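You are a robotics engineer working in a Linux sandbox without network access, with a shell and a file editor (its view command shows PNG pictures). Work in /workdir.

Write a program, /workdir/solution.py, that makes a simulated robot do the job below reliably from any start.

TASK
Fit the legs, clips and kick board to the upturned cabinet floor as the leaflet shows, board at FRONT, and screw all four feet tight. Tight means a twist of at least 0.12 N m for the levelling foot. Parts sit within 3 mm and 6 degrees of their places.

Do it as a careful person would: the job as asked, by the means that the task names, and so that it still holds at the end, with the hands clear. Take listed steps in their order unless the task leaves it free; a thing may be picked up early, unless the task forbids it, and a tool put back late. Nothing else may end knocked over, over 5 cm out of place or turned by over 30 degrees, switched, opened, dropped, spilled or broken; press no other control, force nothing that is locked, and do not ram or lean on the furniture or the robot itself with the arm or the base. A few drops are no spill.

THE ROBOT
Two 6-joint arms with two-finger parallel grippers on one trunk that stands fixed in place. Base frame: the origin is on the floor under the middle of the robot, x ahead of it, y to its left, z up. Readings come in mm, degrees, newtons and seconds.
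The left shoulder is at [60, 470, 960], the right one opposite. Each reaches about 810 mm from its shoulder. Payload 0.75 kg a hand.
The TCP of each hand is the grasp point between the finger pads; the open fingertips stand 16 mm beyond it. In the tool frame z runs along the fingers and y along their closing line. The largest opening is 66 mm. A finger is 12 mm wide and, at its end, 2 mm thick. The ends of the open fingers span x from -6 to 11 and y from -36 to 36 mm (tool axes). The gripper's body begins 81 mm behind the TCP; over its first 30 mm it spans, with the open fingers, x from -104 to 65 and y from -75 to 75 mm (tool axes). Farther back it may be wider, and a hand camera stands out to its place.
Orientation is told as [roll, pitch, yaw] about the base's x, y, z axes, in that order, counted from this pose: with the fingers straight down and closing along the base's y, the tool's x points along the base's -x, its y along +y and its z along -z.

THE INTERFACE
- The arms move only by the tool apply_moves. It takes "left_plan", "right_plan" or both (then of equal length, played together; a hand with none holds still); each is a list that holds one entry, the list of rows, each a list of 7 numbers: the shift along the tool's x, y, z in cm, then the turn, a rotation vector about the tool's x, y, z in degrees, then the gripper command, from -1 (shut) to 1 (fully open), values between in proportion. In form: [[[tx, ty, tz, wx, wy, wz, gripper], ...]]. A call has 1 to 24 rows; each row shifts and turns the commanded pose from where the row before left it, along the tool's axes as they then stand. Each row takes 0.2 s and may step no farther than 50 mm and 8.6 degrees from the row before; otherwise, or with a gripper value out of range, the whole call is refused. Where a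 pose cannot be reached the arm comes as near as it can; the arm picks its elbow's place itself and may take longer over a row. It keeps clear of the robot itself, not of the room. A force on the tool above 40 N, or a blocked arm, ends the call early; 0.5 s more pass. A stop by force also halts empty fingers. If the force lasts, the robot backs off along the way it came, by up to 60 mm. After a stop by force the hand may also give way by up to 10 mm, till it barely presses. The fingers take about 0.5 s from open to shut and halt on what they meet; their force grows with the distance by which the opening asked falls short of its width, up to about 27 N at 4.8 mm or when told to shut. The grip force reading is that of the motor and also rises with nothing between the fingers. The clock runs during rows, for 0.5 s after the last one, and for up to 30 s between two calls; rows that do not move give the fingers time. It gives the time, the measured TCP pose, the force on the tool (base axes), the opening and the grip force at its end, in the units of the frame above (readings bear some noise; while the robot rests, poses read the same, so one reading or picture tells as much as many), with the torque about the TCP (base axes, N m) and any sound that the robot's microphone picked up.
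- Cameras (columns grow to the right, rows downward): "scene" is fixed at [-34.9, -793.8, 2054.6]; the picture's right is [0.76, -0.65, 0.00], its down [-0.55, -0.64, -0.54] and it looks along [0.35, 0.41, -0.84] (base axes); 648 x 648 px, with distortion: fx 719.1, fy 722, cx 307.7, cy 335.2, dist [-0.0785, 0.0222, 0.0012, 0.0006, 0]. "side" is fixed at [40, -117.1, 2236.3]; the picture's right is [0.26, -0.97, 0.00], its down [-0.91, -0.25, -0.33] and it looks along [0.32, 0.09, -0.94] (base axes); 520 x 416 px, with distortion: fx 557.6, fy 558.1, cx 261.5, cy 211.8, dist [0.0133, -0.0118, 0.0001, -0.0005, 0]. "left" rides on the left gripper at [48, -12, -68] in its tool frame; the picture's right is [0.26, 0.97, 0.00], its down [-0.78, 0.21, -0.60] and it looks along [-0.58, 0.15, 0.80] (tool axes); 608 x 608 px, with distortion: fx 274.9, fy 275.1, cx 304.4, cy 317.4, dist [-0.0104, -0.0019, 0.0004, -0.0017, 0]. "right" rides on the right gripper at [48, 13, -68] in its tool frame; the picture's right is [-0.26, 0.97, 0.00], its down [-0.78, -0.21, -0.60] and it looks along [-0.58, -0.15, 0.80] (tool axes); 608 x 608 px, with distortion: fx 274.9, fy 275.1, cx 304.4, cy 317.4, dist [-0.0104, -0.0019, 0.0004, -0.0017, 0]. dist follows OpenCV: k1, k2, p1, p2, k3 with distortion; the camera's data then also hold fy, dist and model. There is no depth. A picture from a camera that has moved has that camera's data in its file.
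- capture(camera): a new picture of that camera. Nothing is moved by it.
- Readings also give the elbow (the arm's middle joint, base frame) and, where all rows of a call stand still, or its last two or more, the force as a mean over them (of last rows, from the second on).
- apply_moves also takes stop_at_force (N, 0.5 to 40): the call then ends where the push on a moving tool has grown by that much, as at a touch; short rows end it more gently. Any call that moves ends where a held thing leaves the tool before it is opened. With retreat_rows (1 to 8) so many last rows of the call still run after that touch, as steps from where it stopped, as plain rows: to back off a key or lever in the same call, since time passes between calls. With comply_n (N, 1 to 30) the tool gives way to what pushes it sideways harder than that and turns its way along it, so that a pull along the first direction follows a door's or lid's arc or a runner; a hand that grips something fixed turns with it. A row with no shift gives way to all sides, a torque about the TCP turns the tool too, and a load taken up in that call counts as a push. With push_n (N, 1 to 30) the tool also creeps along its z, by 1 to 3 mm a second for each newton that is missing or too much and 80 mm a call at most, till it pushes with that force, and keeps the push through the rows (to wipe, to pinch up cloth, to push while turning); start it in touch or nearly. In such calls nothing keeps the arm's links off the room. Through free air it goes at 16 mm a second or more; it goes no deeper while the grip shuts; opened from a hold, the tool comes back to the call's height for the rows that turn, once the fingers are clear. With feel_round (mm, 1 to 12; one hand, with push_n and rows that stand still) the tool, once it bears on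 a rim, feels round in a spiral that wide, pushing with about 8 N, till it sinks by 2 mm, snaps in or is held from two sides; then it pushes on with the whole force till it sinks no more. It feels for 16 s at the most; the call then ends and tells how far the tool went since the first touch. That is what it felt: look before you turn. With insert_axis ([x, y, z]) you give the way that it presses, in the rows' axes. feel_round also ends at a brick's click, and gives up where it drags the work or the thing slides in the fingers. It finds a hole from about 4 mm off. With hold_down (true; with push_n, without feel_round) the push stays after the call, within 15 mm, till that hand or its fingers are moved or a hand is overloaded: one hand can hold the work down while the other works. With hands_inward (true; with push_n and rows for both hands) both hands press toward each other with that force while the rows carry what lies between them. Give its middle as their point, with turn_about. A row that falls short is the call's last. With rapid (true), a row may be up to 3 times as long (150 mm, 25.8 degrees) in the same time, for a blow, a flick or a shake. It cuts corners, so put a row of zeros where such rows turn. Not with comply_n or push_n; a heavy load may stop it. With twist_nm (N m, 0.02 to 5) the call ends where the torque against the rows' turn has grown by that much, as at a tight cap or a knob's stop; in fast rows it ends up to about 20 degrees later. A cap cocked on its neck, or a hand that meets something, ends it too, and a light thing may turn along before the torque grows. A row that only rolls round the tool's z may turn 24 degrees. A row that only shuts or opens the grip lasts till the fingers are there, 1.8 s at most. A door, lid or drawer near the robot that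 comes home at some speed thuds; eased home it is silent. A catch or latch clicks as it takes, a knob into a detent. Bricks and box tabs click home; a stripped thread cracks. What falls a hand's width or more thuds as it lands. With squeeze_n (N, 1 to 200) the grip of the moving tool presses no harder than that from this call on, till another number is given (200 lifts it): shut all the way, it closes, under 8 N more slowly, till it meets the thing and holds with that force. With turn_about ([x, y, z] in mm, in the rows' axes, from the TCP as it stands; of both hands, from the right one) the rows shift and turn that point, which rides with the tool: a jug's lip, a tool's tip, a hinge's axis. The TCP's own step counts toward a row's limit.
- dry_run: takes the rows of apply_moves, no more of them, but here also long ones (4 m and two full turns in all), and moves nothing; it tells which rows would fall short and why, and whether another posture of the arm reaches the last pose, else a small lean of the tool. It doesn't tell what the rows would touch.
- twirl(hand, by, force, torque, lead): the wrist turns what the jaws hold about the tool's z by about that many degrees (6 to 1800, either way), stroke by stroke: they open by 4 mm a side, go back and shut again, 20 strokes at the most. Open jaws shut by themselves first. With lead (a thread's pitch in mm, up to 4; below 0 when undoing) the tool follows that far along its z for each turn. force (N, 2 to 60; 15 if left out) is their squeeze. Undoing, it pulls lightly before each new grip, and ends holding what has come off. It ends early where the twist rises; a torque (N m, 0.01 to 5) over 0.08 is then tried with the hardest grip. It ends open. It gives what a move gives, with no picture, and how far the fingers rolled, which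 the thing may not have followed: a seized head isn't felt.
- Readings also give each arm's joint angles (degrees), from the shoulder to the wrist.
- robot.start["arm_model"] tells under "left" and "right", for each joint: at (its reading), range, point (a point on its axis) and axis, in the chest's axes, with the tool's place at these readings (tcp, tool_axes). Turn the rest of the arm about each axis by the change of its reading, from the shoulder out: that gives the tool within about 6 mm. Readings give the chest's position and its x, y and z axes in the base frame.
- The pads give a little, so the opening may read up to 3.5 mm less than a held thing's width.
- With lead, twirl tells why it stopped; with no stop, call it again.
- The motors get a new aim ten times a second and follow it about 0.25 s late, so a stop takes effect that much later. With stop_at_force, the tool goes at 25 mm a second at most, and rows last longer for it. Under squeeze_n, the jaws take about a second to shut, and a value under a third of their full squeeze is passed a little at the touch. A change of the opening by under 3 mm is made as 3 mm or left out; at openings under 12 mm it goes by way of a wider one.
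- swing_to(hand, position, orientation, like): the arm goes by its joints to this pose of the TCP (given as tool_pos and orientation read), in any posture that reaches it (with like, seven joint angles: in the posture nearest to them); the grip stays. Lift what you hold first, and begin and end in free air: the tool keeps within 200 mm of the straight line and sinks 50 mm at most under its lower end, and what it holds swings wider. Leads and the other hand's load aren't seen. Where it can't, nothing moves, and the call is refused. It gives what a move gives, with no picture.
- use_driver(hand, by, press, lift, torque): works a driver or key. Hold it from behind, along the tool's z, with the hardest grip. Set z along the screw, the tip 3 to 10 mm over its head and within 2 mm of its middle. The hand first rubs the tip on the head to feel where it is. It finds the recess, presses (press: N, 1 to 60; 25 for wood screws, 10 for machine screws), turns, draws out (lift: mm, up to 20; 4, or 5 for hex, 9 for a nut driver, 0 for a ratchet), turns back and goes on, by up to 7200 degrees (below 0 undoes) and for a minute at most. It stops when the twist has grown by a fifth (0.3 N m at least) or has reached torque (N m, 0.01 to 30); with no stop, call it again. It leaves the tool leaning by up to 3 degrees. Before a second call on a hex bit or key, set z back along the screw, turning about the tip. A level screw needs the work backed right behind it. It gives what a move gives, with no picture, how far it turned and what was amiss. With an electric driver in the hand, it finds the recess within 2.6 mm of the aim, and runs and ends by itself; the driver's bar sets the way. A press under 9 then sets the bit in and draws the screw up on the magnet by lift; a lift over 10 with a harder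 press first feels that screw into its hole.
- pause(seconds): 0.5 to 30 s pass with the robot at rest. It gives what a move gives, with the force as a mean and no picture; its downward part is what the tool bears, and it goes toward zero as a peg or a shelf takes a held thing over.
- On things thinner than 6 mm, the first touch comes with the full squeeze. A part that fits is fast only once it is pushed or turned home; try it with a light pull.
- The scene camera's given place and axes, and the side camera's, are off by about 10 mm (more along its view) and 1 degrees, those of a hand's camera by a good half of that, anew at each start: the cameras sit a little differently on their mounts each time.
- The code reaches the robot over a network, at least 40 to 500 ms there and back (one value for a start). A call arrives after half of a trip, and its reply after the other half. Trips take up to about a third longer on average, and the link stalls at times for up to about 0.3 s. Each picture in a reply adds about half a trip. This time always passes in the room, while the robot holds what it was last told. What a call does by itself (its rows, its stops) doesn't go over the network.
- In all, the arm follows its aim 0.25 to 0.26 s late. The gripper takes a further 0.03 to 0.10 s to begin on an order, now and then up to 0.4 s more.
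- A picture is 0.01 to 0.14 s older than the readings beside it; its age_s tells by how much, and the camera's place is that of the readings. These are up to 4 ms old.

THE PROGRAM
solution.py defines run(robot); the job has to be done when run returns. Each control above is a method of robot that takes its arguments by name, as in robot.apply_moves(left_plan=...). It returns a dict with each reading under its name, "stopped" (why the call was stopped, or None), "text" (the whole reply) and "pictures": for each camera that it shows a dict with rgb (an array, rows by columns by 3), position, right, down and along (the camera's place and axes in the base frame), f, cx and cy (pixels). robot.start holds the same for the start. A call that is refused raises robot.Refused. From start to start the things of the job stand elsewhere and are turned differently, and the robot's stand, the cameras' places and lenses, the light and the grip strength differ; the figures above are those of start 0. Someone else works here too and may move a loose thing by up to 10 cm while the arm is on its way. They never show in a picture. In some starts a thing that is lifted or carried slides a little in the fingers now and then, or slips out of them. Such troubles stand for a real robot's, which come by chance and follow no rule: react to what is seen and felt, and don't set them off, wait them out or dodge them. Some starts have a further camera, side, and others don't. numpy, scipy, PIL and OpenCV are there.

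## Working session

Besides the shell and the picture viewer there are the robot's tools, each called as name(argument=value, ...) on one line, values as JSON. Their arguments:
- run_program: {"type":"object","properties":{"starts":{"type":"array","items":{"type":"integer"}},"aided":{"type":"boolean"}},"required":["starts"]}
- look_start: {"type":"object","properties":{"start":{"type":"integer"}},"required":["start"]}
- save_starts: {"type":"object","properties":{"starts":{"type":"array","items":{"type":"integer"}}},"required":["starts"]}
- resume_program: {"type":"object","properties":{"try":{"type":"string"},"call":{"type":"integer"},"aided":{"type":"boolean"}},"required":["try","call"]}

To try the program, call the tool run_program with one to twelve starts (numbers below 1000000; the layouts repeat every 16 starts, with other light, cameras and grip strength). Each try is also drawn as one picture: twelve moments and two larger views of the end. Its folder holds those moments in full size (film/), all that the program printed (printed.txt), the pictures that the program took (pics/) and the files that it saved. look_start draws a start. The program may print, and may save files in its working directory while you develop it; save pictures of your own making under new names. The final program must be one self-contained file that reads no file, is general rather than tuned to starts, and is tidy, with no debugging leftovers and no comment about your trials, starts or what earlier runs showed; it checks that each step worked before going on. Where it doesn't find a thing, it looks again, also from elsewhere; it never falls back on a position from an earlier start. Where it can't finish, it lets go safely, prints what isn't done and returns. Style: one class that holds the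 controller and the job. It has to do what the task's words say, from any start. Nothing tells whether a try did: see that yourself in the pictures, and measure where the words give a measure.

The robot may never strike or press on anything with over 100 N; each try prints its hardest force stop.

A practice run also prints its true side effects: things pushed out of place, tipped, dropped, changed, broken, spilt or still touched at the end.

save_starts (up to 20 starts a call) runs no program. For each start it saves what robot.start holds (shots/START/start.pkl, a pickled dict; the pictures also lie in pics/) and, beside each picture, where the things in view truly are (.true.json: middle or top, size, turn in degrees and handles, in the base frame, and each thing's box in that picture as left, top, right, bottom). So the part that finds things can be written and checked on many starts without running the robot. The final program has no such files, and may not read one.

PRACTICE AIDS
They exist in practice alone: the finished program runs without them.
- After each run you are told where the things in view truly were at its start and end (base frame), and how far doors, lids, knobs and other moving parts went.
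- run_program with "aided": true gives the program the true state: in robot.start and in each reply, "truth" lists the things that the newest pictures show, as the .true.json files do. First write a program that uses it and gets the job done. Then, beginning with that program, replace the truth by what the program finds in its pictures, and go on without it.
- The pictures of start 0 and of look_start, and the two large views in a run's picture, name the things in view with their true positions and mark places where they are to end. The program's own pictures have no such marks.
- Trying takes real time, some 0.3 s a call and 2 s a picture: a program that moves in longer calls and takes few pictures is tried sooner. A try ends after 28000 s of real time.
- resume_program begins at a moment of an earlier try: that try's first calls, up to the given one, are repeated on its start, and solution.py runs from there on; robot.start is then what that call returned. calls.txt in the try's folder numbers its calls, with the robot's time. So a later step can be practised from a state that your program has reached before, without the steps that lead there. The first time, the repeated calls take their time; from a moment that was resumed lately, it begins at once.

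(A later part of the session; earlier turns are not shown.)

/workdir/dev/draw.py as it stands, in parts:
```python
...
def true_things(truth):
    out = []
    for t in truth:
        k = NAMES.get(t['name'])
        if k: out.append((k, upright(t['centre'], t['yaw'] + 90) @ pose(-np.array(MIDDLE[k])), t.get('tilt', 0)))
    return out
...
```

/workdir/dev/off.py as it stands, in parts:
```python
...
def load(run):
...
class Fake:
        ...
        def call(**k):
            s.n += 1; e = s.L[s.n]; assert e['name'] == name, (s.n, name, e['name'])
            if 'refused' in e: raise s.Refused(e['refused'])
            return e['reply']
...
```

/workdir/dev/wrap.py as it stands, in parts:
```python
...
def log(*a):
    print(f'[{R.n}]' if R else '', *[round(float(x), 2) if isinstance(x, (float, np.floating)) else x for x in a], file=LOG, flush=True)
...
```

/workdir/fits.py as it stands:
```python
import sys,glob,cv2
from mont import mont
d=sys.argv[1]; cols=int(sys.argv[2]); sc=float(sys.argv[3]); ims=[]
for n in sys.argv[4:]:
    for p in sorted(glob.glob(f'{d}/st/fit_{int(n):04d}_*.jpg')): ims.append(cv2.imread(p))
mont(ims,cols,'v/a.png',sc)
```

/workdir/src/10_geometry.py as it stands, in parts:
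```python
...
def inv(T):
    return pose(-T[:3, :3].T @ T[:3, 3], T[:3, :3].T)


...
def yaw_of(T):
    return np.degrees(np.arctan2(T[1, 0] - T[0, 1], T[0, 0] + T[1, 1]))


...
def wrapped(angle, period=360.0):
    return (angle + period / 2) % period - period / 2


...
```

View /workdir/runs/014_start0/film.png

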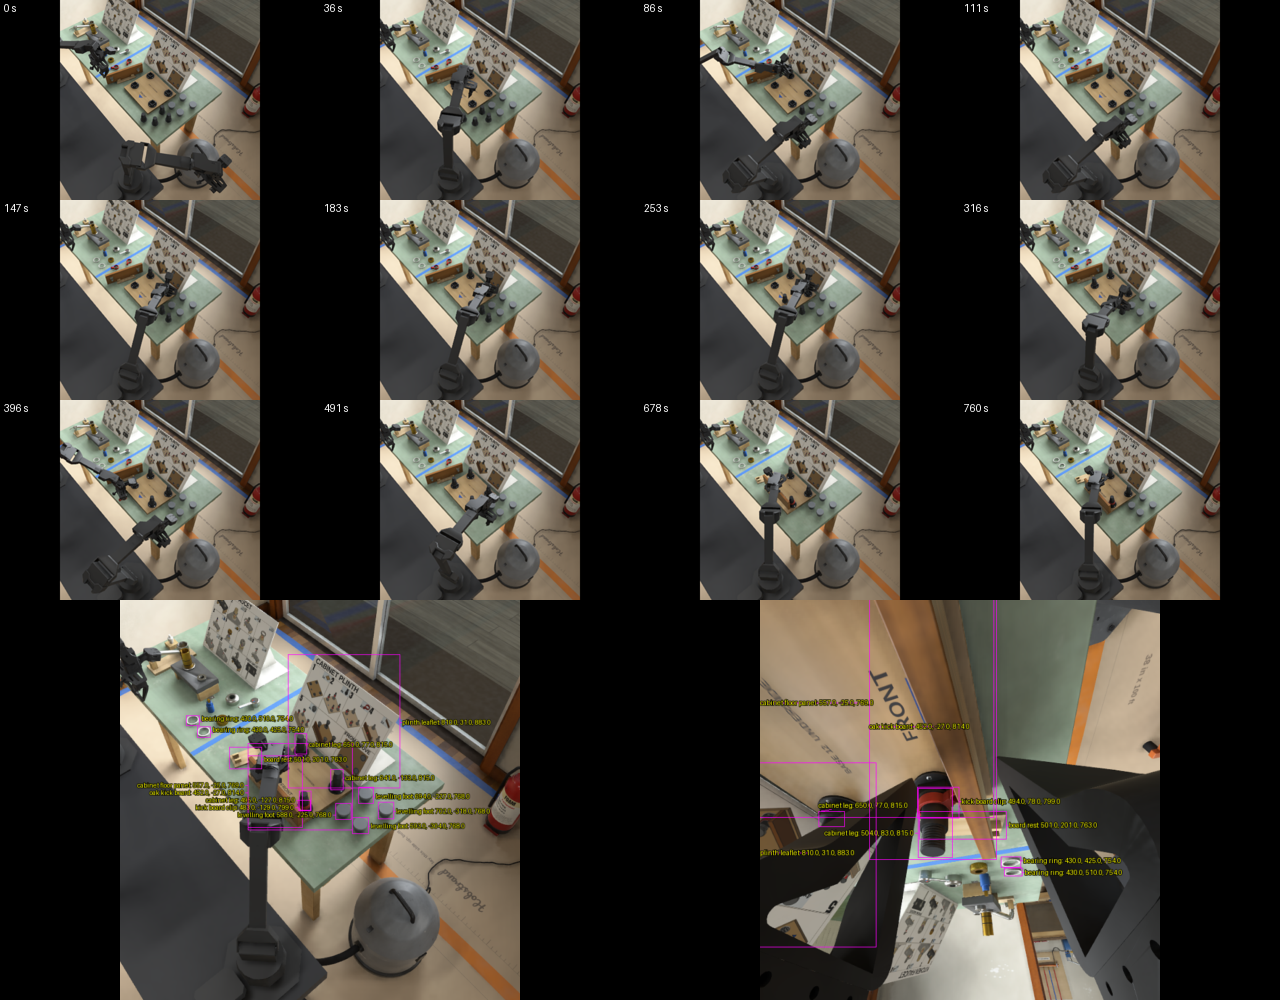

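```bash
cd /workdir && grep -v -e settle -e 'in hand' -e seed runs/014_start0/debug.txt | cut -c1-170 | head -130
```

```text
[14] mount left [-1.16 -6.22  0.57  0.35  0.11 -0.5 ] 0.87
[14]   look 5 left 3.4s pa0:0.92/394 bo1:0.87/316 re2:0.81/148 cl3:0.86/191
[14]     again rest 25.35 -8.0 -9.2 0.54
[14]   look 10 left 2.2s pa0:0.91/192 bo1:0.94/77 re2:0.54/169 cl3:0.88/182 cl4:0.77/190
[14]   look 12 left 1.5s pa0:0.97/312 bo1:0.97/77 re2:0.78/93 cl3:0.88/178 cl4:0.87/201
[14]   look 14 left 1.4s pa0:0.96/641 bo1:0.90/298 re2:0.77/221 cl3:0.83/173 cl4:0.94/97 fo5:0.78/87 fo6:0.93/103
[26] mount right [ 2.07  3.21  0.51 -0.06  0.1  -0.19] 0.91
[26]   look 17 right 2.3s pa0:0.93/451 bo1:1.00/35 fo5:0.93/74 fo6:1.00/101 le7:1.00/53 le8:1.00/67 le9:1.00/97 le10:0.93/83
[26]   look 22 right 1.8s pa0:0.93/217 fo5:0.96/75 fo6:0.94/118 le7:1.00/46 le8:1.00/66 le9:1.00/71 le10:0.99/81 fo11:0.97/95 fo12:0.99/115
[26]     again leg 1 12.0 14.2 0.93
[26]   look 24 right 1.4s pa0:0.92/428 fo5:0.93/104 fo6:1.00/119 le9:0.90/59 le10:0.93/43 fo11:0.83/109 fo12:0.89/119
[26]     again leg 1 35.6 44.4 1.0
[26]     again leg 1 36.4 36.4 0.92
[26]     again leg 1 24.4 35.0 0.93
[26]   look 26 right 3.0s pa0:0.96/580 bo1:0.80/54 re2:0.80/135 fo5:0.84/83 fo6:0.95/119 le7:0.96/89 le8:1.00/112 le9:0.89/122 le10:0.93/105 fo11:0.98/46
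[26] CHECKPOINT surveyed call 26 time 42.7
[26] plan rear left leg [ 373.49 -184.41  750.  ] left 5.46 tilt 55.0 z 49.46 None
[29]     again leg 1 12.0 17.0 0.79
[29]   look 29 left 3.5s le7:1.00/51 le8:0.76/51 le9:0.79/95 le10:0.86/51 fo11:0.84/61
[29]    approach [ 0.46 -0.21  0.   -0.   -0.    0.03] 24.1
[34]     again leg 9.15 4.4 9.0 0.75
[34]     again leg 7.65 3.4 2.6 0.67
[34]   look 34 left 1.5s le7:0.78/100 le8:0.80/35 le9:0.67/61 le10:0.67/51 fo11:0.57/37
[37]    width 30.0 27.0
[39]     again leg 9.9 1.2 -17.2 0.37
[39]   look 39 left 1.1s le7H:0.88/89 le9:0.79/68 le10:0.55/66 fo11:0.44/39
[39]    like 1.63
[39] CHECKPOINT held_rear_left_leg call 39 time 79.1
[42]   look 42 left 0.4s pa0:0.74/117 le7H:0.76/86
[44]   look 44 left 0.4s pa0:0.73/116 le7H:0.75/84
[48]    pressed [ 1.22 -3.29  0.27] [8.1, -7.8, 2.8]
[49]    pressed [1.42 0.52 0.16] [7.0, -6.2, 10.6]
[51]     again leg 1 12.2 14.2 0.83
[51]   look 51 left 0.6s pa0:1.00/75 le7H:0.83/64
[51]    offset leg [ 0.41 -0.15  0.23 -0.28  0.29 -9.94] 0.83 64
[54]   look 54 left 0.5s pa0:0.88/73 le7:0.82/97
[54]    offset leg [ 0.2   0.72  0.48  1.61 -1.35 -9.96] 0.82 97
[54] CHECKPOINT rear_left_leg call 54 time 103.2
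[54] plan rear right leg [ 413.09 -256.34  750.  ] right 0.49 tilt 40.0 z 48.93 None
[57]   look 57 right 1.7s pa0:0.99/239 fo5:0.96/75 le7:0.58/59 le8:0.86/85 le9:0.85/94 le10:0.83/59 fo11:0.80/59 fo12:0.85/102
[57]    approach [-0.06  0.04  0.    0.   -0.   -0.03] 33.53
[63]   look 63 right 0.9s pa0:0.97/75 le7:0.54/91 le8:0.82/94 le9:0.73/45 le10:0.59/34 fo11:0.48/25
[66]    width 30.4 27.2
[68]     again foot 6.9 3.4 7.8 0.79
[68]   look 68 right 1.5s pa0:0.91/32 le7:0.86/43 le8H:0.80/90 le9:0.88/48 fo11:0.67/46
[68]    like 0.27
[68] CHECKPOINT held_rear_right_leg call 68 time 131.4
[70]     again foot 11.25 2.8 7.2 0.71
[70]   look 70 right 0.8s pa0:0.90/163 fo6:0.61/75 le8H:0.76/82
[72]     again foot 11.25 5.0 9.0 0.69
[72]     again leg 1 13.4 13.6 0.79
[72]   look 72 right 1.1s pa0:0.82/163 fo6:0.67/75 le8H:0.78/76
[74]    pressed [ 0.82 -5.53  0.45] [-5.6, -4.7, 3.9]
[75]    pressed [ 0.82 -1.32  0.15] [1.3, -1.2, 13.6]
[77]     again foot 10.35 -0.4 6.4 0.69
[77]     again leg 1 9.4 16.4 0.87
[77]   look 77 right 1.0s pa0:0.89/129 fo6:0.59/69 le8H:0.87/61
[77]    offset leg [ 0.62  0.03 -1.04 -0.1  -0.06 24.82] 0.87 61
[80]     again foot 11.25 4.0 4.0 0.65
[80]   look 80 right 0.8s pa0:0.94/124 fo6:0.65/75 le8:0.95/59
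[80]    offset leg [-0.05 -0.14 -0.13 -0.11  0.56 24.81] 0.95 59
[80] SETBACK the rear right leg does not sit right
[82] plan rear right leg [ 643.86 -135.3   771.95] right 0.66 tilt 40.0 z 48.93 None
[84]     again foot 7.35 1.6 2.6 0.63
[84]     again leg 1 3.8 7.6 0.7
[84]   look 84 right 1.8s pa0:0.97/148 bo1:0.77/78 fo6:0.63/49 le7:0.97/35 le8:0.70/73
[84]    approach [ 0.36 -0.1  -0.22 -0.65 -0.62 84.88] -28.9
[84] plan rear right leg [ 644.23 -135.26  771.72] right 0.59 tilt 40.0 z 48.93 None
[86]     again foot 9.15 -0.6 -1.6 0.59
[86]     again leg 1 4.0 5.8 0.68
[86]   look 86 right 1.6s pa0:0.96/142 bo1:1.00/32 fo6:0.59/61 le7:0.97/34 le8:0.68/72
[86]    approach [ 0.09 -0.19 -0.1  -0.24  0.12 84.96] -26.65
[86] plan rear right leg [ 644.39 -135.11  771.62] right 0.55 tilt 40.0 z 48.93 None
[88]     again foot 10.05 3.8 -3.2 0.56
[88]     again leg 10.8 1.8 2.2 0.61
[88]   look 88 right 1.7s pa0:0.91/137 fo6:0.66/67 le7:0.96/49 le8:0.62/72
[88]    approach [ 0.04  0.08 -0.01  0.01  0.06  0.02] 17.14
[92]     again foot 9.0 -2.6 2.4 0.62
[92]   look 92 right 0.7s pa0:0.94/94 fo6:0.57/60 le8:0.73/86
[97]    width 30.1 27.5
[99]     again foot 9.15 -1.6 0.6 0.63
[99]     again leg 1 8.2 2.0 0.65
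[99]   look 99 right 1.2s pa0:0.84/154 fo6:0.51/61 le8H:0.70/73
[99]    like 0.42
[99] CHECKPOINT held_rear_right_leg call 99 time 182.6
[101]     again foot 18.6 -42.0 22.0 0.78
[101]     again leg 1 5.4 9.0 0.71
[101]   look 101 right 1.2s pa0:0.77/132 fo6:0.78/124 le8H:0.71/79
[103]   look 103 right 0.9s pa0:0.72/117 fo5:0.84/49 fo6:0.76/70 le8H:0.73/79 le9:0.97/37 le10:1.00/35
[109] SETBACK the hand is held up
[112]     again board 1 9.4 12.0 1.0
[112]   look 112 right 0.8s pa0:0.92/88 bo1:1.00/29 re2:0.74/31 le8H:0.89/92
[114]    pressed [0.8  0.53 0.32] [5.7, 3.1, 4.6]
[117]     again rest 9.0 3.0 -1.2 0.49
[117]   look 117 right 0.8s pa0:0.90/113 bo1:0.98/47 re2:0.65/60 le8:0.99/95
[117] plan rear right leg [ 500.36 -294.86  750.01] right 0.41 tilt 40.0 z 48.93 None
[120]   look 120 right 1.2s pa0:0.86/122 fo5:0.87/122 fo6:0.74/125 le9:0.88/81 le10:0.82/97 fo11:0.94/82 fo12:0.87/99
[120]    approach [ 0.39  0.15  0.   -0.01  0.   -0.04] 20.6
[124]     again leg 15.15 14.8 13.4 0.65
[124]   look 124 right 1.0s fo5:0.81/47 fo6:0.70/46 le9:0.65/101 le10:0.85/59 fo12:0.77/39
[126]    width 30.4 27.0
[128]   look 128 right 0.6s pa0:0.83/23 le9H:0.71/95 le10:0.81/72
[128]    like 0.2
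[128] CHECKPOINT held_rear_right_leg call 128 time 248.7
[130]     again foot 11.25 4.0 6.4 0.68
[130]   look 130 right 0.8s pa0:0.89/165 fo6:0.67/75 le9H:0.77/88
[132]     again foot 11.1 3.6 8.6 0.72
[132]   look 132 right 0.8s pa0:0.84/159 fo6:0.65/74 le9H:0.79/77
[135]    pressed [0.57 3.52 0.37] [-9.6, -6.4, 6.3]
[136]    pressed [ 0.69 -0.64  0.3 ] [11.5, 5.6, 12.3]
[138]     again leg 1 10.6 11.2 0.79
[138]   look 138 right 0.7s pa0:0.94/127 fo6:0.73/74 le9H:0.78/63
[138]    offset leg [-0.37 -0.12 -0.52 -0.15  0.19 -0.24] 0.78 63
[141]     again foot 11.85 5.6 7.6 0.7
[141]     again leg 1 14.0 15.6 0.85
[141]   look 141 right 1.1s pa0:0.96/118 fo6:0.68/78 le9:0.85/67
[141]    offset leg [-0.14  0.13  0.    0.43  0.19  9.76] 0.85 67
[141] CHECKPOINT rear_right_leg call 141 time 269.5
[141] plan front left leg [470.99 -84.74 768.02] right 1.0 tilt 45.0 z 49.12 None
[143]   look 143 right 1.7s pa0:0.95/348 bo1:0.96/96 re2:0.69/182 le7:0.75/52 le8:0.97/76 le9:0.68/37
[143]    approach [-0.14  0.05 -0.01  0.01  0.01 -0.01] 17.51
[147]   look 147 right 0.5s pa0:0.82/223 bo1:1.00/24 le8:0.86/118
[149]    width 30.4 27.0
[151]   look 151 right 0.6s pa0:0.86/218 bo1:1.00/28 re2:0.83/47 le8H:0.83/102
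[151]    like 0.37
[151] CHECKPOINT held_front_left_leg call 151 time 287.0
[153]   look 153 right 0.6s pa0:0.97/173 bo1:1.00/27 re2:0.79/130 le7:1.00/27 le8H:0.76/91
[155]   look 155 right 0.6s pa0:0.86/149 bo1:1.00/22 re2:0.76/134 le8H:0.77/79
[157]    pressed [ 1.49 -3.51  0.27] [-7.6, -9.3, 5.1]
[158]    pressed [ 0.72 -0.06  0.18] [5.4, 2.6, 14.4]
```

```bash
cd /workdir && grep -v -e settle -e 'in hand' -e seed -e again runs/014_start0/debug.txt | cut -c1-170 | awk -F'[][]' '$2>158' | grep -v "  look" | head -120
```

```text
[160]    offset leg [-0.45 -0.04  0.43 -0.22  0.33  0.17] 0.77 66
[163]    offset leg [-0.56 -0.09  0.37 -0.11  0.53  0.21] 0.85 65
[163] CHECKPOINT front_left_leg call 163 time 305.1
[163] plan front right leg [ 507.42 -221.7   750.  ] right 0.58 tilt 35.0 z 48.72 None
[165]    approach [-0.11 -0.05  0.   -0.01 -0.   65.95] 16.72
[165] plan front right leg [ 507.48 -221.81  750.  ] right 0.47 tilt 35.0 z 48.72 None
[167]    approach [-0.03 -0.05 -0.   -0.01  0.    0.05] 27.77
[177]    width 30.3 27.1
[179]    like 0.45
[179] CHECKPOINT held_front_right_leg call 179 time 333.6
[184]    pressed [ 0.63 -3.93  0.32] [-0.3, -0.4, 5.4]
[185]    pressed [ 0.48 -0.24  0.29] [-2.0, -3.2, 14.8]
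[187]    offset leg [ 0.35 -0.24  0.41  0.18 -0.49  0.26] 0.71 52
[190]    offset leg [ 0.02 -0.31 -0.42 -0.04  0.17  0.27] 0.94 51
[190] CHECKPOINT front_right_leg call 190 time 351.4
[190] plan front right clip [510.12 333.46 750.  ] left 10.53 tilt 10.0 z 20.63 [-185.   60.    0.    0.    0.    0.]
[193]    approach [ 0.57 -0.75  0.   -0.   -0.   -0.19] 8.68
[202]    width 39.8 26.9
[204]    like 1.56
[208]    pressed [0.23 0.08 0.42] [-7.4, 11.7, 3.8]
[211] plan front right clip [376.67  40.27 749.98] right 2.47 tilt 15.0 z 20.82 None
[214]    approach [ 0.34 -0.04  0.01  0.01 -0.02  0.06] 8.02
[221]    width 39.8 26.7
[223]    like 1.17
[223] CHECKPOINT held_front_right_clip call 223 time 428.9
[231]    pressed [ 1.11 -2.46  0.35] [-0.7, -0.3, 4.4]
[236]    pressed [ 1.18 -2.87  0.29] [3.2, 1.7, 4.4]
[238]    pressed [1.36 0.32 0.22] [-1.7, -0.8, 10.3]
[240]    offset clip [-1.15 -0.35  0.38  0.27 -0.24 -0.17] 0.79 117
[243]    offset clip [-1.   -0.61  0.46  0.53 -0.34 -0.32] 0.74 136
[243] CHECKPOINT front_right_clip call 243 time 458.5
[243] search ['clip']
[245] search ['clip']
[247] search ['clip']
[249] search ['clip']
[251] search ['clip']
[253] search ['clip']
[255] search ['clip']
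[257] search ['clip']
[259] search ['clip']
[261] search ['clip']
[263] search ['clip']
[265] search ['clip']
[267] search ['clip']
[269] search ['clip']
[271] search ['clip']
[273] search ['clip']
[276] search ['clip']
[278] plan front left clip [629.86 318.47 750.  ] left 2.17 tilt 10.0 z 20.63 None
[280]    approach [-0.21  0.06  0.01 -0.    0.    0.03] 8.69
[288]    width 39.8 26.7
[290]    like 1.03
[290] CHECKPOINT held_front_left_clip call 290 time 532.2
[301]    pressed [ 1.62 -7.64  0.67] [-6.4, 6.1, 1.9]
[306]    pressed [ 2.64 -6.01  0.53] [-4.8, 4.3, 3.4]
[308]    pressed [ 1.3  -0.02  0.15] [1.3, -1.4, 11.4]
[310]    offset clip [-0.32  0.08  0.03 -0.18 -0.11  0.14] 0.79 123
[313]    offset clip [-0.18 -0.12  0.14 -0.42 -0.54  0.07] 0.76 140
[313] CHECKPOINT front_left_clip call 313 time 566.8
[313] plan front board [503.16 198.44 758.05] left 12.17 tilt 10.0 z 77.48 [-185.   60.    0.    0.   -0.  -15.]
[315]    approach [ 0.17 -0.3   0.04  0.01 -0.   -0.03] 40.0
[320]    width 15.8 27.0
[322]    like 6.01
[330]    pressed [ 0.94 -0.98  0.57] [-4.8, 7.0, 8.7]
[333] plan front board [372.04  38.88 749.88] right 1.01 tilt 15.0 z 78.78 None
[336]    approach [-0.08  0.11 -0.02  0.03  0.03 -0.08] 40.0
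[342]    width 15.8 26.0
[344]    like 0.79
[344] CHECKPOINT held_front_board call 344 time 623.7
[355]    pressed [ 0.22 -2.42  0.14] [5.2, 6.9, 7.6]
[356]    pressed [ 0.81 -0.44  0.24] [17.9, 21.3, 0.2]
[358]    offset board [-0.93 -0.42 -0.8  -0.08 -0.34  0.01] 0.97 0
[361]    offset board [ 4.63  2.37 -0.62 -0.75 -3.22 -0.19] 0.78 46
[361] SETBACK the front board does not sit right
[363] plan front board [451.21 -20.37 767.3 ] right 1.57 tilt 15.0 z 78.78 None
[365]    approach [ 0.34 -0.7  -0.35  0.07 -0.25 -0.03] 40.0
[373]    width 15.8 26.4
[375]    like 0.71
[375] CHECKPOINT held_front_board call 375 time 665.6
[385] SETBACK the hand is held up
[389]    pressed [ 1.24 -1.2   0.16] [5.4, 5.2, 10.3]
[392] plan front board [495.17 -45.65 767.94] right 1.12 tilt 15.0 z 78.78 None
[394]    approach [-0.1  -1.8  -0.    0.02  0.04 -0.13] 21.23
[400]    width 15.8 27.4
[402]    like 0.73
[402] CHECKPOINT held_front_board call 402 time 705.4
[412]    pressed [ 0.87 -2.26  0.31] [8.2, 6.9, 10.6]
[413]    pressed [ 0.95 -0.25  0.06] [15.5, 17.1, -4.1]
[415]    offset board [-0.98 -1.13 -0.11 -0.04  0.04  0.3 ] 0.55 29
[418]    offset board [ 9.74  0.05 -0.7  -0.9  -5.32  0.15] 0.77 48
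[418] SETBACK the front board does not sit right
[420] plan front board [456.38 -22.79 767.2 ] right 1.57 tilt 15.0 z 78.78 None
[422]    approach [-0.03  0.71  0.1  -0.25  0.01  0.01] 40.0
[428]    width 16.2 26.8
[430]    like 0.75
[430] CHECKPOINT held_front_board call 430 time 745.7
[435]    pressed [ 1.45 -3.68  0.48] [7.8, 7.5, 10.5]
[436]    pressed [ 1.05 -1.67  0.34] [14.8, 15.1, -5.2]
[438]    offset board [-1.18 -1.17 -1.41 -0.24 -0.02 -0.02] 0.79 0
[441]    offset board [-0.98 -1.1  -2.61  1.76  0.45 -0.14] 0.82 51
[441] SETBACK the front board does not sit right
```

```bash
cd /workdir && python3 fits.py runs/014_start0 3 0.6 44 51 54 72 77 80 && grep -l leaflet shots/*/pics/*.true.json | wc -l; python3 - <<'E'
import json,glob
for n in range(16):
    P=L=None
    for p in glob.glob(f'/workdir/shots/{n}/pics/*.true.json'):
        for t in json.load(open(p))['things']:
            if 'plinth leaflet' in t['name']: L=t
            if 'floor panel' in t['name']: P=t
    print(n,P['centre'],P['yaw'],L and {k:v for k,v in L.items() if k not in('box','name')})
E
```

```text
0
0 [559.0, -24.0, 769.0] -92.0 None
1 [577.0, 83.0, 769.0] -91.0 None
2 [537.0, -7.0, 769.0] -95.0 None
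3 [567.0, 49.0, 769.0] -88.0 None
4 [524.0, -3.0, 769.0] -89.0 None
5 [540.0, 33.0, 769.0] -85.0 None
6 [534.0, -12.0, 769.0] -85.0 None
7 [560.0, -7.0, 769.0] -82.0 None
8 [559.0, 4.0, 769.0] -94.0 None
9 [564.0, -10.0, 769.0] -82.0 None
10 [538.0, 47.0, 769.0] -87.0 None
11 [520.0, -9.0, 769.0] -87.0 None
12 [537.0, -12.0, 769.0] -96.0 None
13 [514.0, -11.0, 769.0] -93.0 None
14 [591.0, -64.0, 769.0] -86.0 None
15 [494.0, -3.0, 769.0] -84.0 None
```

View /workdir/v/a.png

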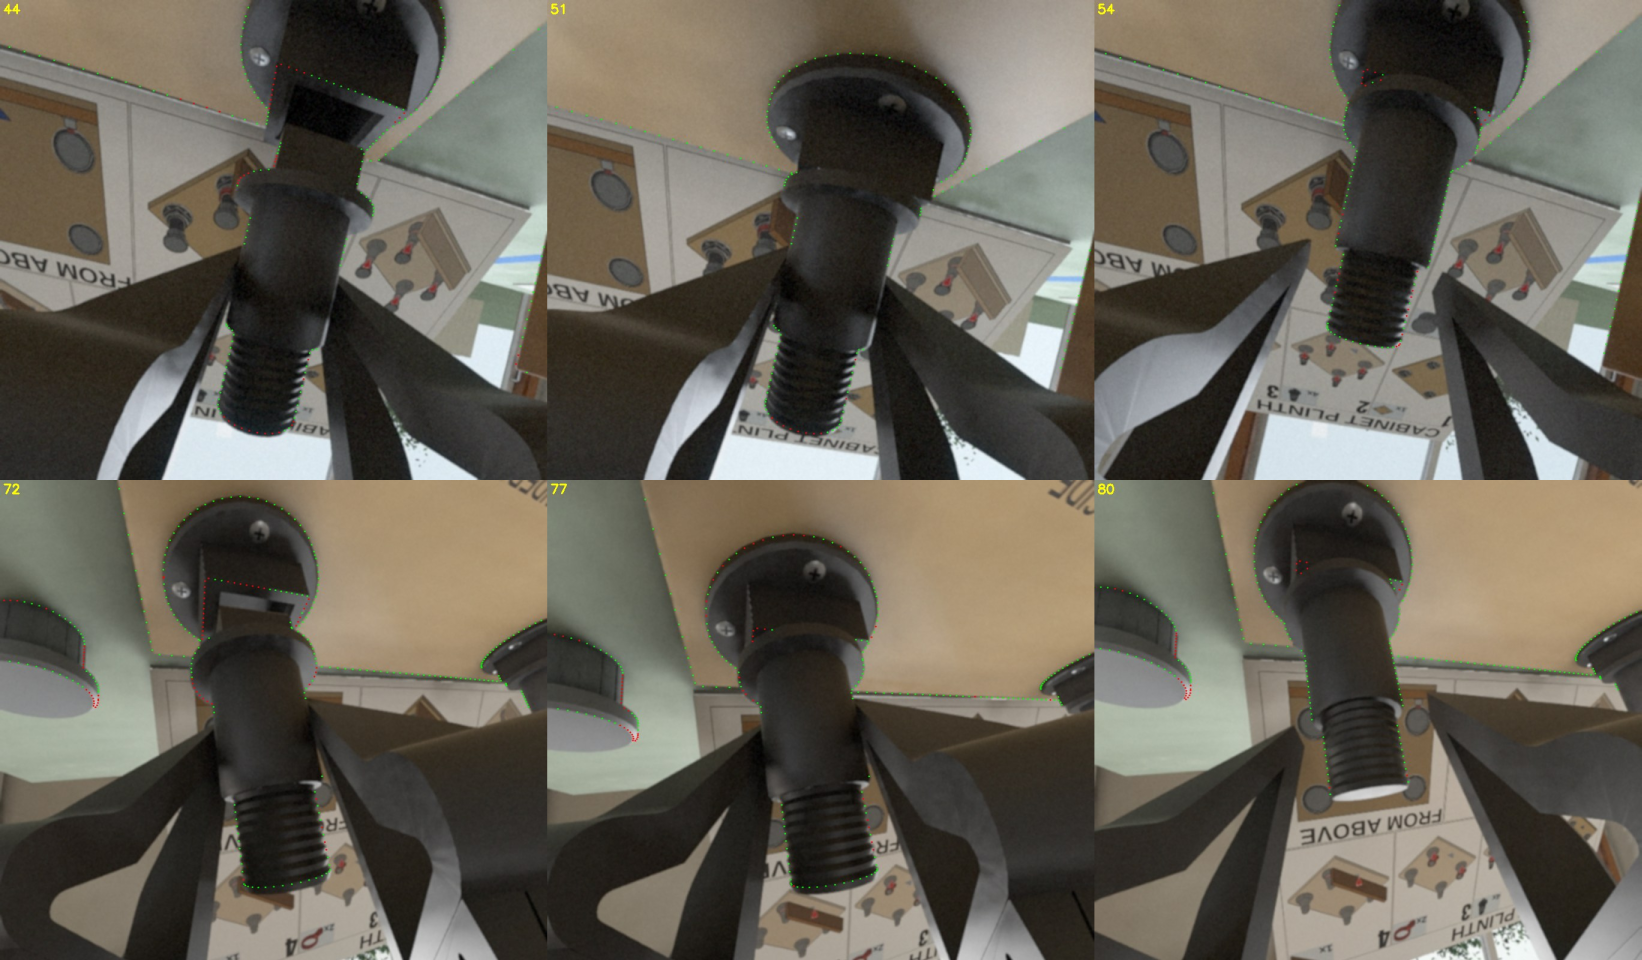

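```bash
cd /workdir && awk -F'[][]' '$2>=336 && $2<=363' runs/014_start0/debug.txt | cut -c1-170; python3 fits.py runs/014_start0 3 0.62 344 346 348 358 361 365
```

```text
[336]     seed leg [800. 608.] 0.35 77
[336]     seed leg [833. 644.] 0.3 79
[336]     seed leg [533. 683.] 0.3 90
[336]     seed leg [350.  44.] 0.16 51
[336]     seed leg [587. 686.] 0.32 87
[336]     seed foot [659. 389.] 0.36 126
[336]   look 336 right 2.2s pa0:0.97/174 bo1:0.73/108 re2:0.87/82
[336]    approach [-0.08  0.11 -0.02  0.03  0.03 -0.08] 40.0
[336]    settle [3.95 2.23 0.3 ]
[337]    settle [1.68 1.46 0.02]
[340]     again board 12.45 2.6 -7.4 0.47
[340]   look 340 right 0.6s pa0:1.00/54 bo1:0.63/83 re2:0.88/60
[340]    settle [0.98 8.79 0.19]
[341]    settle [ 0.53 -0.39  0.2 ]
[342]    width 15.8 26.0
[344]   look 344 right 0.2s pa0:1.00/51 bo1H:0.60/35
[344]        in hand [  21.93   -0.26   76.27  120.13 -120.13  -14.41]
[344]    like 0.79
[344] CHECKPOINT held_front_board call 344 time 623.7
[346]   look 346 right 0.3s pa0:0.95/63 bo1H:0.97/30
[346]        in hand [  21.95   -0.45   76.25  120.18 -120.14  -14.52]
[348]   look 348 right 0.3s pa0:0.98/57 bo1H:0.97/31 le8:1.00/23
[348]        in hand [  21.92   -0.46   76.23  120.19 -120.14  -14.49]
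[348]    settle [ 2.72 -0.31  0.57]
[349]    settle [ 1.61 -4.59  0.53]
[350]    settle [ 1.27 -3.1   0.45]
[351]    settle [ 1.15 -3.4   0.41]
[352]    settle [ 1.42 -2.65  0.59]
[353]    settle [ 1.54 -2.23  0.34]
[355]    pressed [ 0.22 -2.42  0.14] [5.2, 6.9, 7.6]
[356]    pressed [ 0.81 -0.44  0.24] [17.9, 21.3, 0.2]
[358]   look 358 right 0.2s pa0:1.00/45 le8:0.90/21
[358]        in hand [  21.92   -0.46   76.23  120.19 -120.14  -14.49]
[358]    offset board [-0.93 -0.42 -0.8  -0.08 -0.34  0.01] 0.97 0
[361]     again board 7.65 -4.8 4.6 0.78
[361]     again rest 18.3 4.0 7.8 0.63
[361]   look 361 right 1.2s pa0:0.93/90 bo1:0.78/46 re2:0.63/122 cl4:0.95/62 le8:0.85/53
[361]    offset board [ 4.63  2.37 -0.62 -0.75 -3.22 -0.19] 0.78 46
[361] SETBACK the front board does not sit right
[363] plan front board [451.21 -20.37 767.3 ] right 1.57 tilt 15.0 z 78.78 None
```

View /workdir/v/a.png

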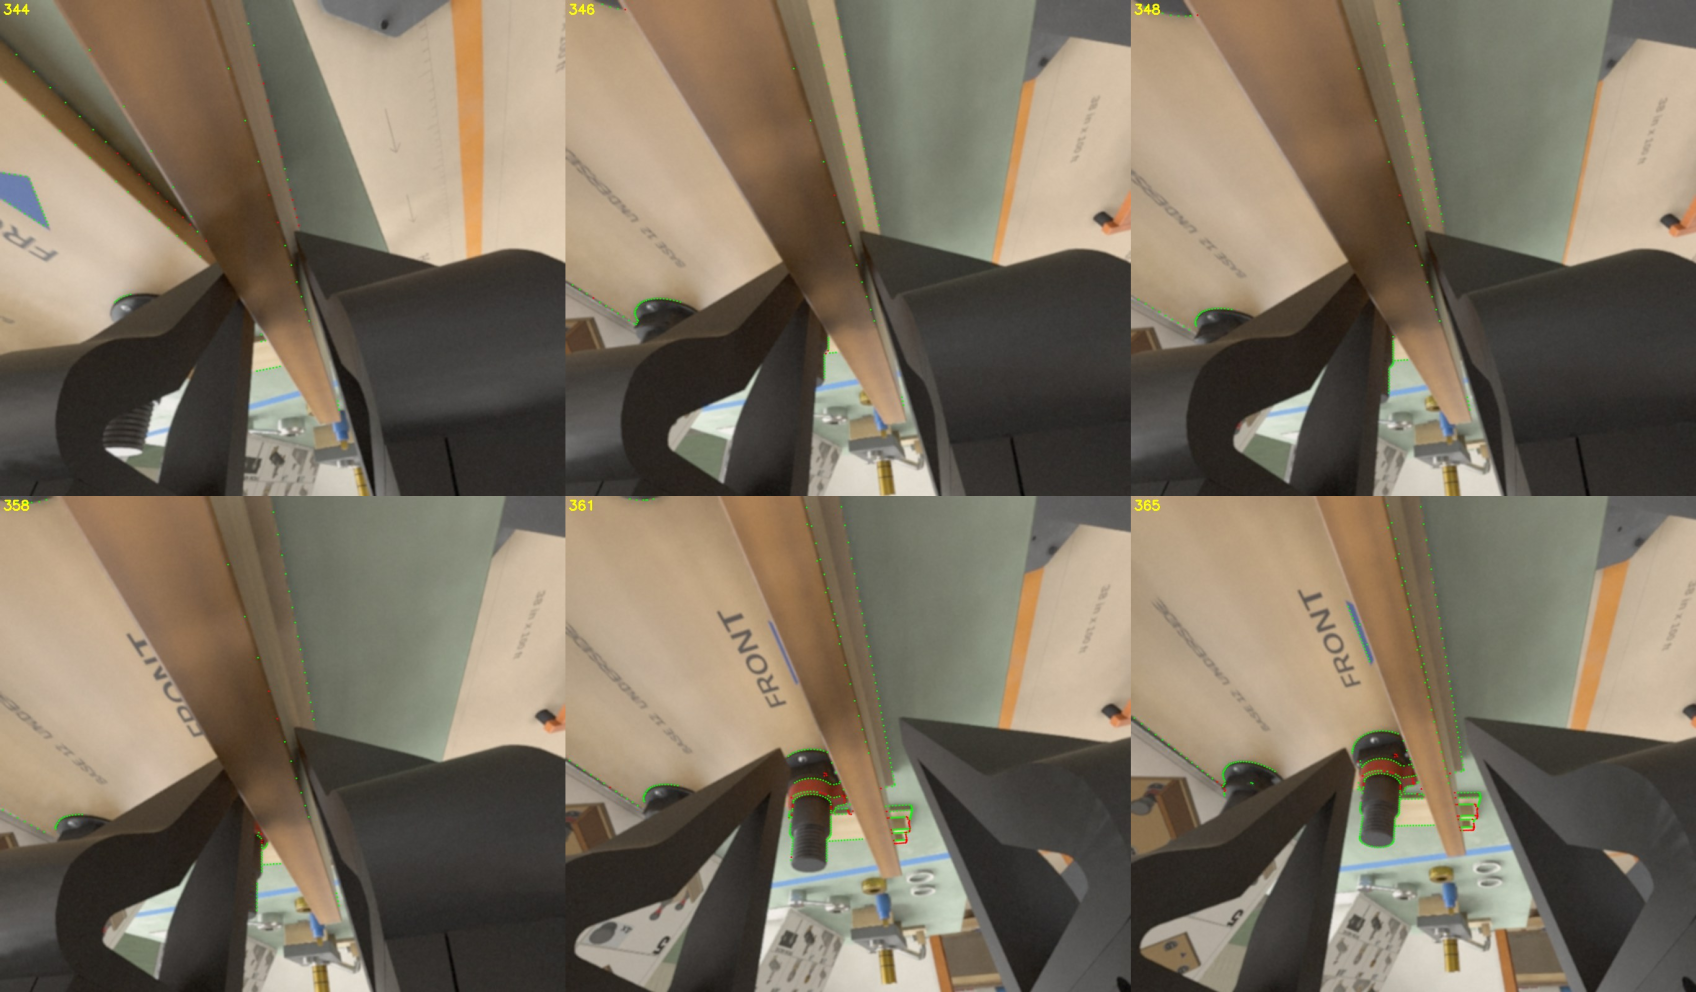

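```bash
cd /workdir && cat > tr.py <<'E'
"""tr.py RUN kinds call.. : true poses in the panel frame at these captures"""
exec(open('/workdir/dev/off.py').read())
L=pickle.load(open(sys.argv[1]+'/log.pkl','rb')); kinds=sys.argv[2].split(',')
off=int(os.environ.get('OFF',0)); P=None; want=set(map(int,sys.argv[3:]))
for n,e in enumerate(L):
    t=e.get('reply',{}).get('truth')
    if not t or (e['name']!='capture' and n): continue
    tt=true_things(t)
    for k,T,_ in tt:
        if k=='panel': P=T
    if n+off in want or not want:
        print(n+off,'panel',P[:2,3],round(yaw_of(P)),' '.join(f"{k}{(inv(P)@T)[:3,3].round(1).tolist()}/{wrapped(yaw_of(inv(P)@T)):.0f}/t{tl:.0f}" for k,T,tl in tt if k in kinds and abs((inv(P)@T)[1,3])<260))
E
python3 tr.py runs/014_start0 clip,board 243 313 336 344 346 348 358 361 365 375 379 402 406 415 418 422 430 434 438 441; python3 - <<'E'
import pickle
L=pickle.load(open('/workdir/runs/014_start0/log.pkl','rb'))
print(L[361]['reply']['truth'][:3])
for n,e in enumerate(L):
    for t in e.get('reply',{}).get('truth') or []:
        if 'plinth' in t['name']: print(n,t); raise SystemExit
E
```

```text
243 panel [557. -25.] -2 clip[-59.6, -104.6, 42.0]/0/t0 board[-63.9, 224.4, 8.0]/-103/t0
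313 panel [557. -25.] -2 clip[-59.6, -104.6, 42.0]/0/t0 clip[-57.0, 105.7, 42.0]/0/t0 board[-63.9, 224.4, 8.0]/-103/t0
336 panel [557. -25.] -2 clip[-59.6, -104.6, 42.0]/0/t0 clip[-57.0, 105.7, 42.0]/0/t0 board[-188.6, 59.7, 0.0]/-15/t0
344 panel [557. -25.] -2 clip[-59.6, -104.6, 42.0]/0/t0 clip[-57.0, 105.7, 42.0]/0/t0 board[-190.6, 58.7, 3.0]/-15/t1
346 panel [557. -25.] -2 clip[-59.6, -104.6, 42.0]/0/t0 clip[-57.0, 105.7, 42.0]/0/t0 board[-112.8, -0.7, 44.0]/0/t2
348 panel [557. -25.] -2 clip[-59.6, -104.6, 42.0]/0/t0 clip[-57.0, 105.7, 42.0]/0/t0 board[-113.8, -1.7, 33.0]/0/t2
358 panel [557. -25.] -2 clip[-59.6, -104.8, 42.0]/-1/t0 clip[-58.0, 105.6, 42.0]/0/t0 board[-113.9, 1.3, 18.0]/0/t0
361 panel [557. -25.] -2 clip[-59.6, -104.6, 42.0]/0/t0 clip[-58.0, 105.6, 42.0]/0/t0 board[-113.8, 0.3, 18.0]/0/t0
365 panel [557. -25.] -2 clip[-59.6, -104.6, 42.0]/0/t0 clip[-58.0, 105.6, 42.0]/0/t0 board[-113.8, 0.3, 18.0]/0/t0
375 panel [557. -25.] -2 clip[-59.6, -105.1, 42.0]/2/t0 clip[-57.0, 105.3, 42.0]/3/t0 board[-113.8, -0.6, 24.0]/-1/t2
379 panel [557. -25.] -2 clip[-59.6, -104.6, 43.0]/0/t13 clip[-59.0, 105.6, 43.0]/5/t13 board[-110.9, 2.5, 50.0]/-1/t2
402 panel [557. -25.] -2 clip[-57.6, -104.5, 42.0]/0/t0 clip[-57.0, 105.7, 42.0]/5/t0 board[-66.5, -24.7, 22.0]/-45/t1
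406 panel [557. -25.] -2 clip[-57.6, -104.5, 42.0]/0/t0 clip[-57.0, 105.7, 42.0]/5/t0 board[-112.8, -1.7, 31.0]/0/t1
415 panel [557. -25.] -2 clip[-57.7, -104.1, 42.0]/2/t0 clip[-57.0, 105.7, 42.0]/5/t0 board[-112.8, -1.7, 18.0]/0/t1
418 panel [557. -25.] -2 clip[-58.6, -105.1, 42.0]/2/t0 clip[-57.0, 105.9, 42.0]/6/t0 board[-111.7, -2.6, 18.0]/0/t0
422 panel [557. -25.] -2 clip[-58.6, -105.1, 42.0]/2/t0 clip[-57.0, 105.9, 42.0]/6/t0 board[-111.7, -2.6, 18.0]/0/t0
430 panel [557. -25.] -2 clip[-56.6, -104.6, 44.0]/4/t3 clip[-55.1, 106.4, 47.0]/8/t4 board[-109.7, -2.6, 28.0]/0/t4
434 panel [557. -25.] -2 clip[-57.7, -103.9, 42.0]/3/t0 clip[-55.8, 105.5, 42.0]/24/t0 board[-112.7, -3.7, 37.0]/0/t2
438 panel [557. -25.] -2 clip[-59.7, -104.7, 42.0]/9/t1 clip[-55.9, 105.7, 42.0]/25/t0 board[-113.6, -4.6, 18.0]/-1/t1
441 panel [557. -25.] -2 clip[-58.7, -104.7, 42.0]/9/t0 clip[-55.9, 105.7, 42.0]/25/t0 board[-112.6, -5.7, 18.0]/0/t0
[{'name': 'cabinet floor panel', 'centre': [557.0, -25.0, 769.0], 'size': [290.0, 260.0, 38.0], 'yaw': -92.0, 'tilt': 0, 'foot_top_z': [750.0, 788.0]}, {'name': 'cabinet leg', 'centre': [649.0, 77.0, 815.0], 'size': [44.0, 43.0, 86.0], 'yaw': -3.0, 'tilt': 0, 'foot_top_z': [772.0, 858.0]}, {'name': 'cabinet leg', 'centre': [503.0, 83.0, 815.0], 'size': [44.0, 43.0, 86.0], 'yaw': -2.0, 'tilt': 0, 'foot_top_z': [772.0, 858.0]}]
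13 {'name': 'plinth leaflet', 'centre': [810.0, 31.0, 883.0], 'size': [420.0, 193.0, 265.0], 'yaw': -90.0, 'tilt': 0, 'foot_top_z': [750.0, 1015.0]}
```

```bash
cd /workdir && awk -F'[][]' '($2>=99 && $2<=112) || ($2>=379 && $2<=386)' runs/014_start0/debug.txt | cut -c1-150; grep -n "cl[0-9]*:[0-9./]*?" runs/014_start0/debug.txt | head -3 | cut -c1-200; python3 tr.py runs/014_start0 leg 99 101 103 112;  awk -F'[][]' '($2>=190 && $2<=215)' runs/014_start0/debug.txt | grep -e look -e again| cut -c1-150; ls -la --time-style=full-iso runs/014_start0/cp* | awk '{print $7,$9}' | sed -n '1p;$p'
```

```text
[99]     again foot 9.15 -1.6 0.6 0.63
[99]     again leg 1 8.2 2.0 0.65
[99]   look 99 right 1.2s pa0:0.84/154 fo6:0.51/61 le8H:0.70/73
[99]        in hand [  32.63   -0.04   35.48 -163.18  -20.17   59.34]
[99]    like 0.42
[99] CHECKPOINT held_rear_right_leg call 99 time 182.6
[101]     again foot 18.6 -42.0 22.0 0.78
[101]     again leg 1 5.4 9.0 0.71
[101]   look 101 right 1.2s pa0:0.77/132 fo6:0.78/124 le8H:0.71/79
[101]        in hand [ 32.5   -0.03  35.53 138.63 -68.38 -50.95]
[103]   look 103 right 0.9s pa0:0.72/117 fo5:0.84/49 fo6:0.76/70 le8H:0.73/79 le9:0.97/37 le10:1.00/35
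[103]        in hand [ 32.36  -0.07  35.62 137.14 -70.32 -50.39]
[103]    settle [73.1  -4.4   2.23]
[104]    settle [77.65 -7.32  0.41]
[105]    settle [77.79 -6.03  0.32]
[106]    settle [77.74 -6.42  0.46]
[107]    settle [78.53 -7.74  0.55]
[108]    settle [76.77 -0.8   0.4 ]
[109] SETBACK the hand is held up
[112]     again board 1 9.4 12.0 1.0
[112]   look 112 right 0.8s pa0:0.92/88 bo1:1.00/29 re2:0.74/31 le8H:0.89/92
[112]        in hand [ 32.43  -0.09  35.59 136.96 -70.3  -50.51]
[112]    settle [ 0.58 15.51  0.54]
[379]   look 379 right 0.1s pa0:0.92/74 bo1H:0.45/29
[379]        in hand [  22.46    3.24   73.85  118.7  -117.81  -12.97]
[379]    settle [ 4.5  15.48  1.39]
[380]    settle [ 5.21 14.76  1.59]
[381]    settle [ 5.6  14.57  1.68]
[382]    settle [ 5.7  14.77  1.68]
[383]    settle [ 5.8  14.47  1.72]
[384]    settle [ 5.9  14.86  1.58]
[385] SETBACK the hand is held up
317:[214]   look 214 right 3.5s pa0:0.97/163 bo1:1.00/23 re2:0.47/249 cl3:0.92/206 cl4:0.00/47? le7:0.85/34 le8:0.48/54
320:[217]   look 217 right 0.5s pa0:0.97/106 bo1:0.98/54 re2:0.76/174 cl3:0.90/192 cl4:0.00/0? le7:0.69/42 le8:0.40/67
326:[223]   look 223 right 0.4s pa0:0.95/87 bo1:1.00/51 re2:0.85/101 cl3H:0.93/174 cl4:0.00/0? le8:0.58/43
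99 panel [558. -24.] -2 leg[88.4, 105.1, 22.0]/90/t0 leg[87.7, -105.0, 31.0]/0/t0 leg[-45.2, -195.7, 0.0]/6/t0
101 panel [557. -25.] -2 leg[88.4, 105.1, 22.0]/89/t0 leg[89.7, -104.9, 54.0]/-21/t1 leg[-44.2, -194.7, 0.0]/6/t0
103 panel [557. -25.] -2 leg[88.4, 105.1, 22.0]/89/t0 leg[32.3, -152.0, 38.0]/-87/t1 leg[-44.2, -194.7, 0.0]/6/t0
112 panel [557. -25.] -2 leg[88.4, 105.1, 22.0]/89/t0 leg[-84.0, -59.0, 41.0]/90/t0 leg[-44.2, -194.7, 0.0]/6/t0
[190]   look 190 right 0.9s pa0:0.95/172 fo5:0.77/119 le9:0.48/44 le10:0.94/51 fo11:0.72/61 fo12:0.85/52
[193]     again board 17.55 -42.2 -42.2 0.24
[193]     again rest 23.25 6.0 10.0 0.67
[193]   look 193 left 4.0s bo1:0.24/117? re2:0.65/155 cl3:0.93/215 cl4:0.77/127
[196]     again panel 13.2 -47.2 -47.2 0.11
[196]     again board 17.25 -43.0 -43.0 0.23
[196]     again rest 12.15 -0.0 5.0 0.67
[196]   look 196 left 5.8s pa0:0.10/88? bo1:0.22/115?? re2:0.62/81 cl3:0.84/206 cl4:0.93/30 le7:0.00/65?
[204]     again panel 8.1 -28.8 -28.8 0.23
[204]     again board 17.4 -42.6 -42.6 0.23
[204]   look 204 left 4.0s pa0:0.19/54?? bo1:0.23/116??? re2:0.89/38 cl3H:0.79/185 cl4:0.91/45 le7:0.00/46??
[206]   look 206 left 0.5s pa0:0.99/150 bo1:0.23/0??? cl3H:0.79/185 le7:0.80/46 le9:0.29/68?
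[211]     again foot 8.4 2.4 0.0 0.58
[211]   look 211 left 1.4s pa0:0.96/200 bo1:0.23/0??? cl3:0.93/211 fo6:0.64/56 le7:0.90/42 le9:0.37/79
[214]     again rest 37.35 -33.4 -34.8 0.46
[214]     again clip 7.05 -28.2 -28.2 0.0
[214]   look 214 right 3.5s pa0:0.97/163 bo1:1.00/23 re2:0.47/249 cl3:0.92/206 cl4:0.00/47? le7:0.85/34 le8:0.48/54
18:34:39.371223494 runs/014_start0/cp_0026_surveyed.pkl
18:44:25.984976906 runs/014_start0/cp_0430_held_front_board.pkl
```

```bash
cd /workdir && python3 fits.py runs/014_start0 3 0.62 193 196 204 206 211 214
```

```text
(no output)
```

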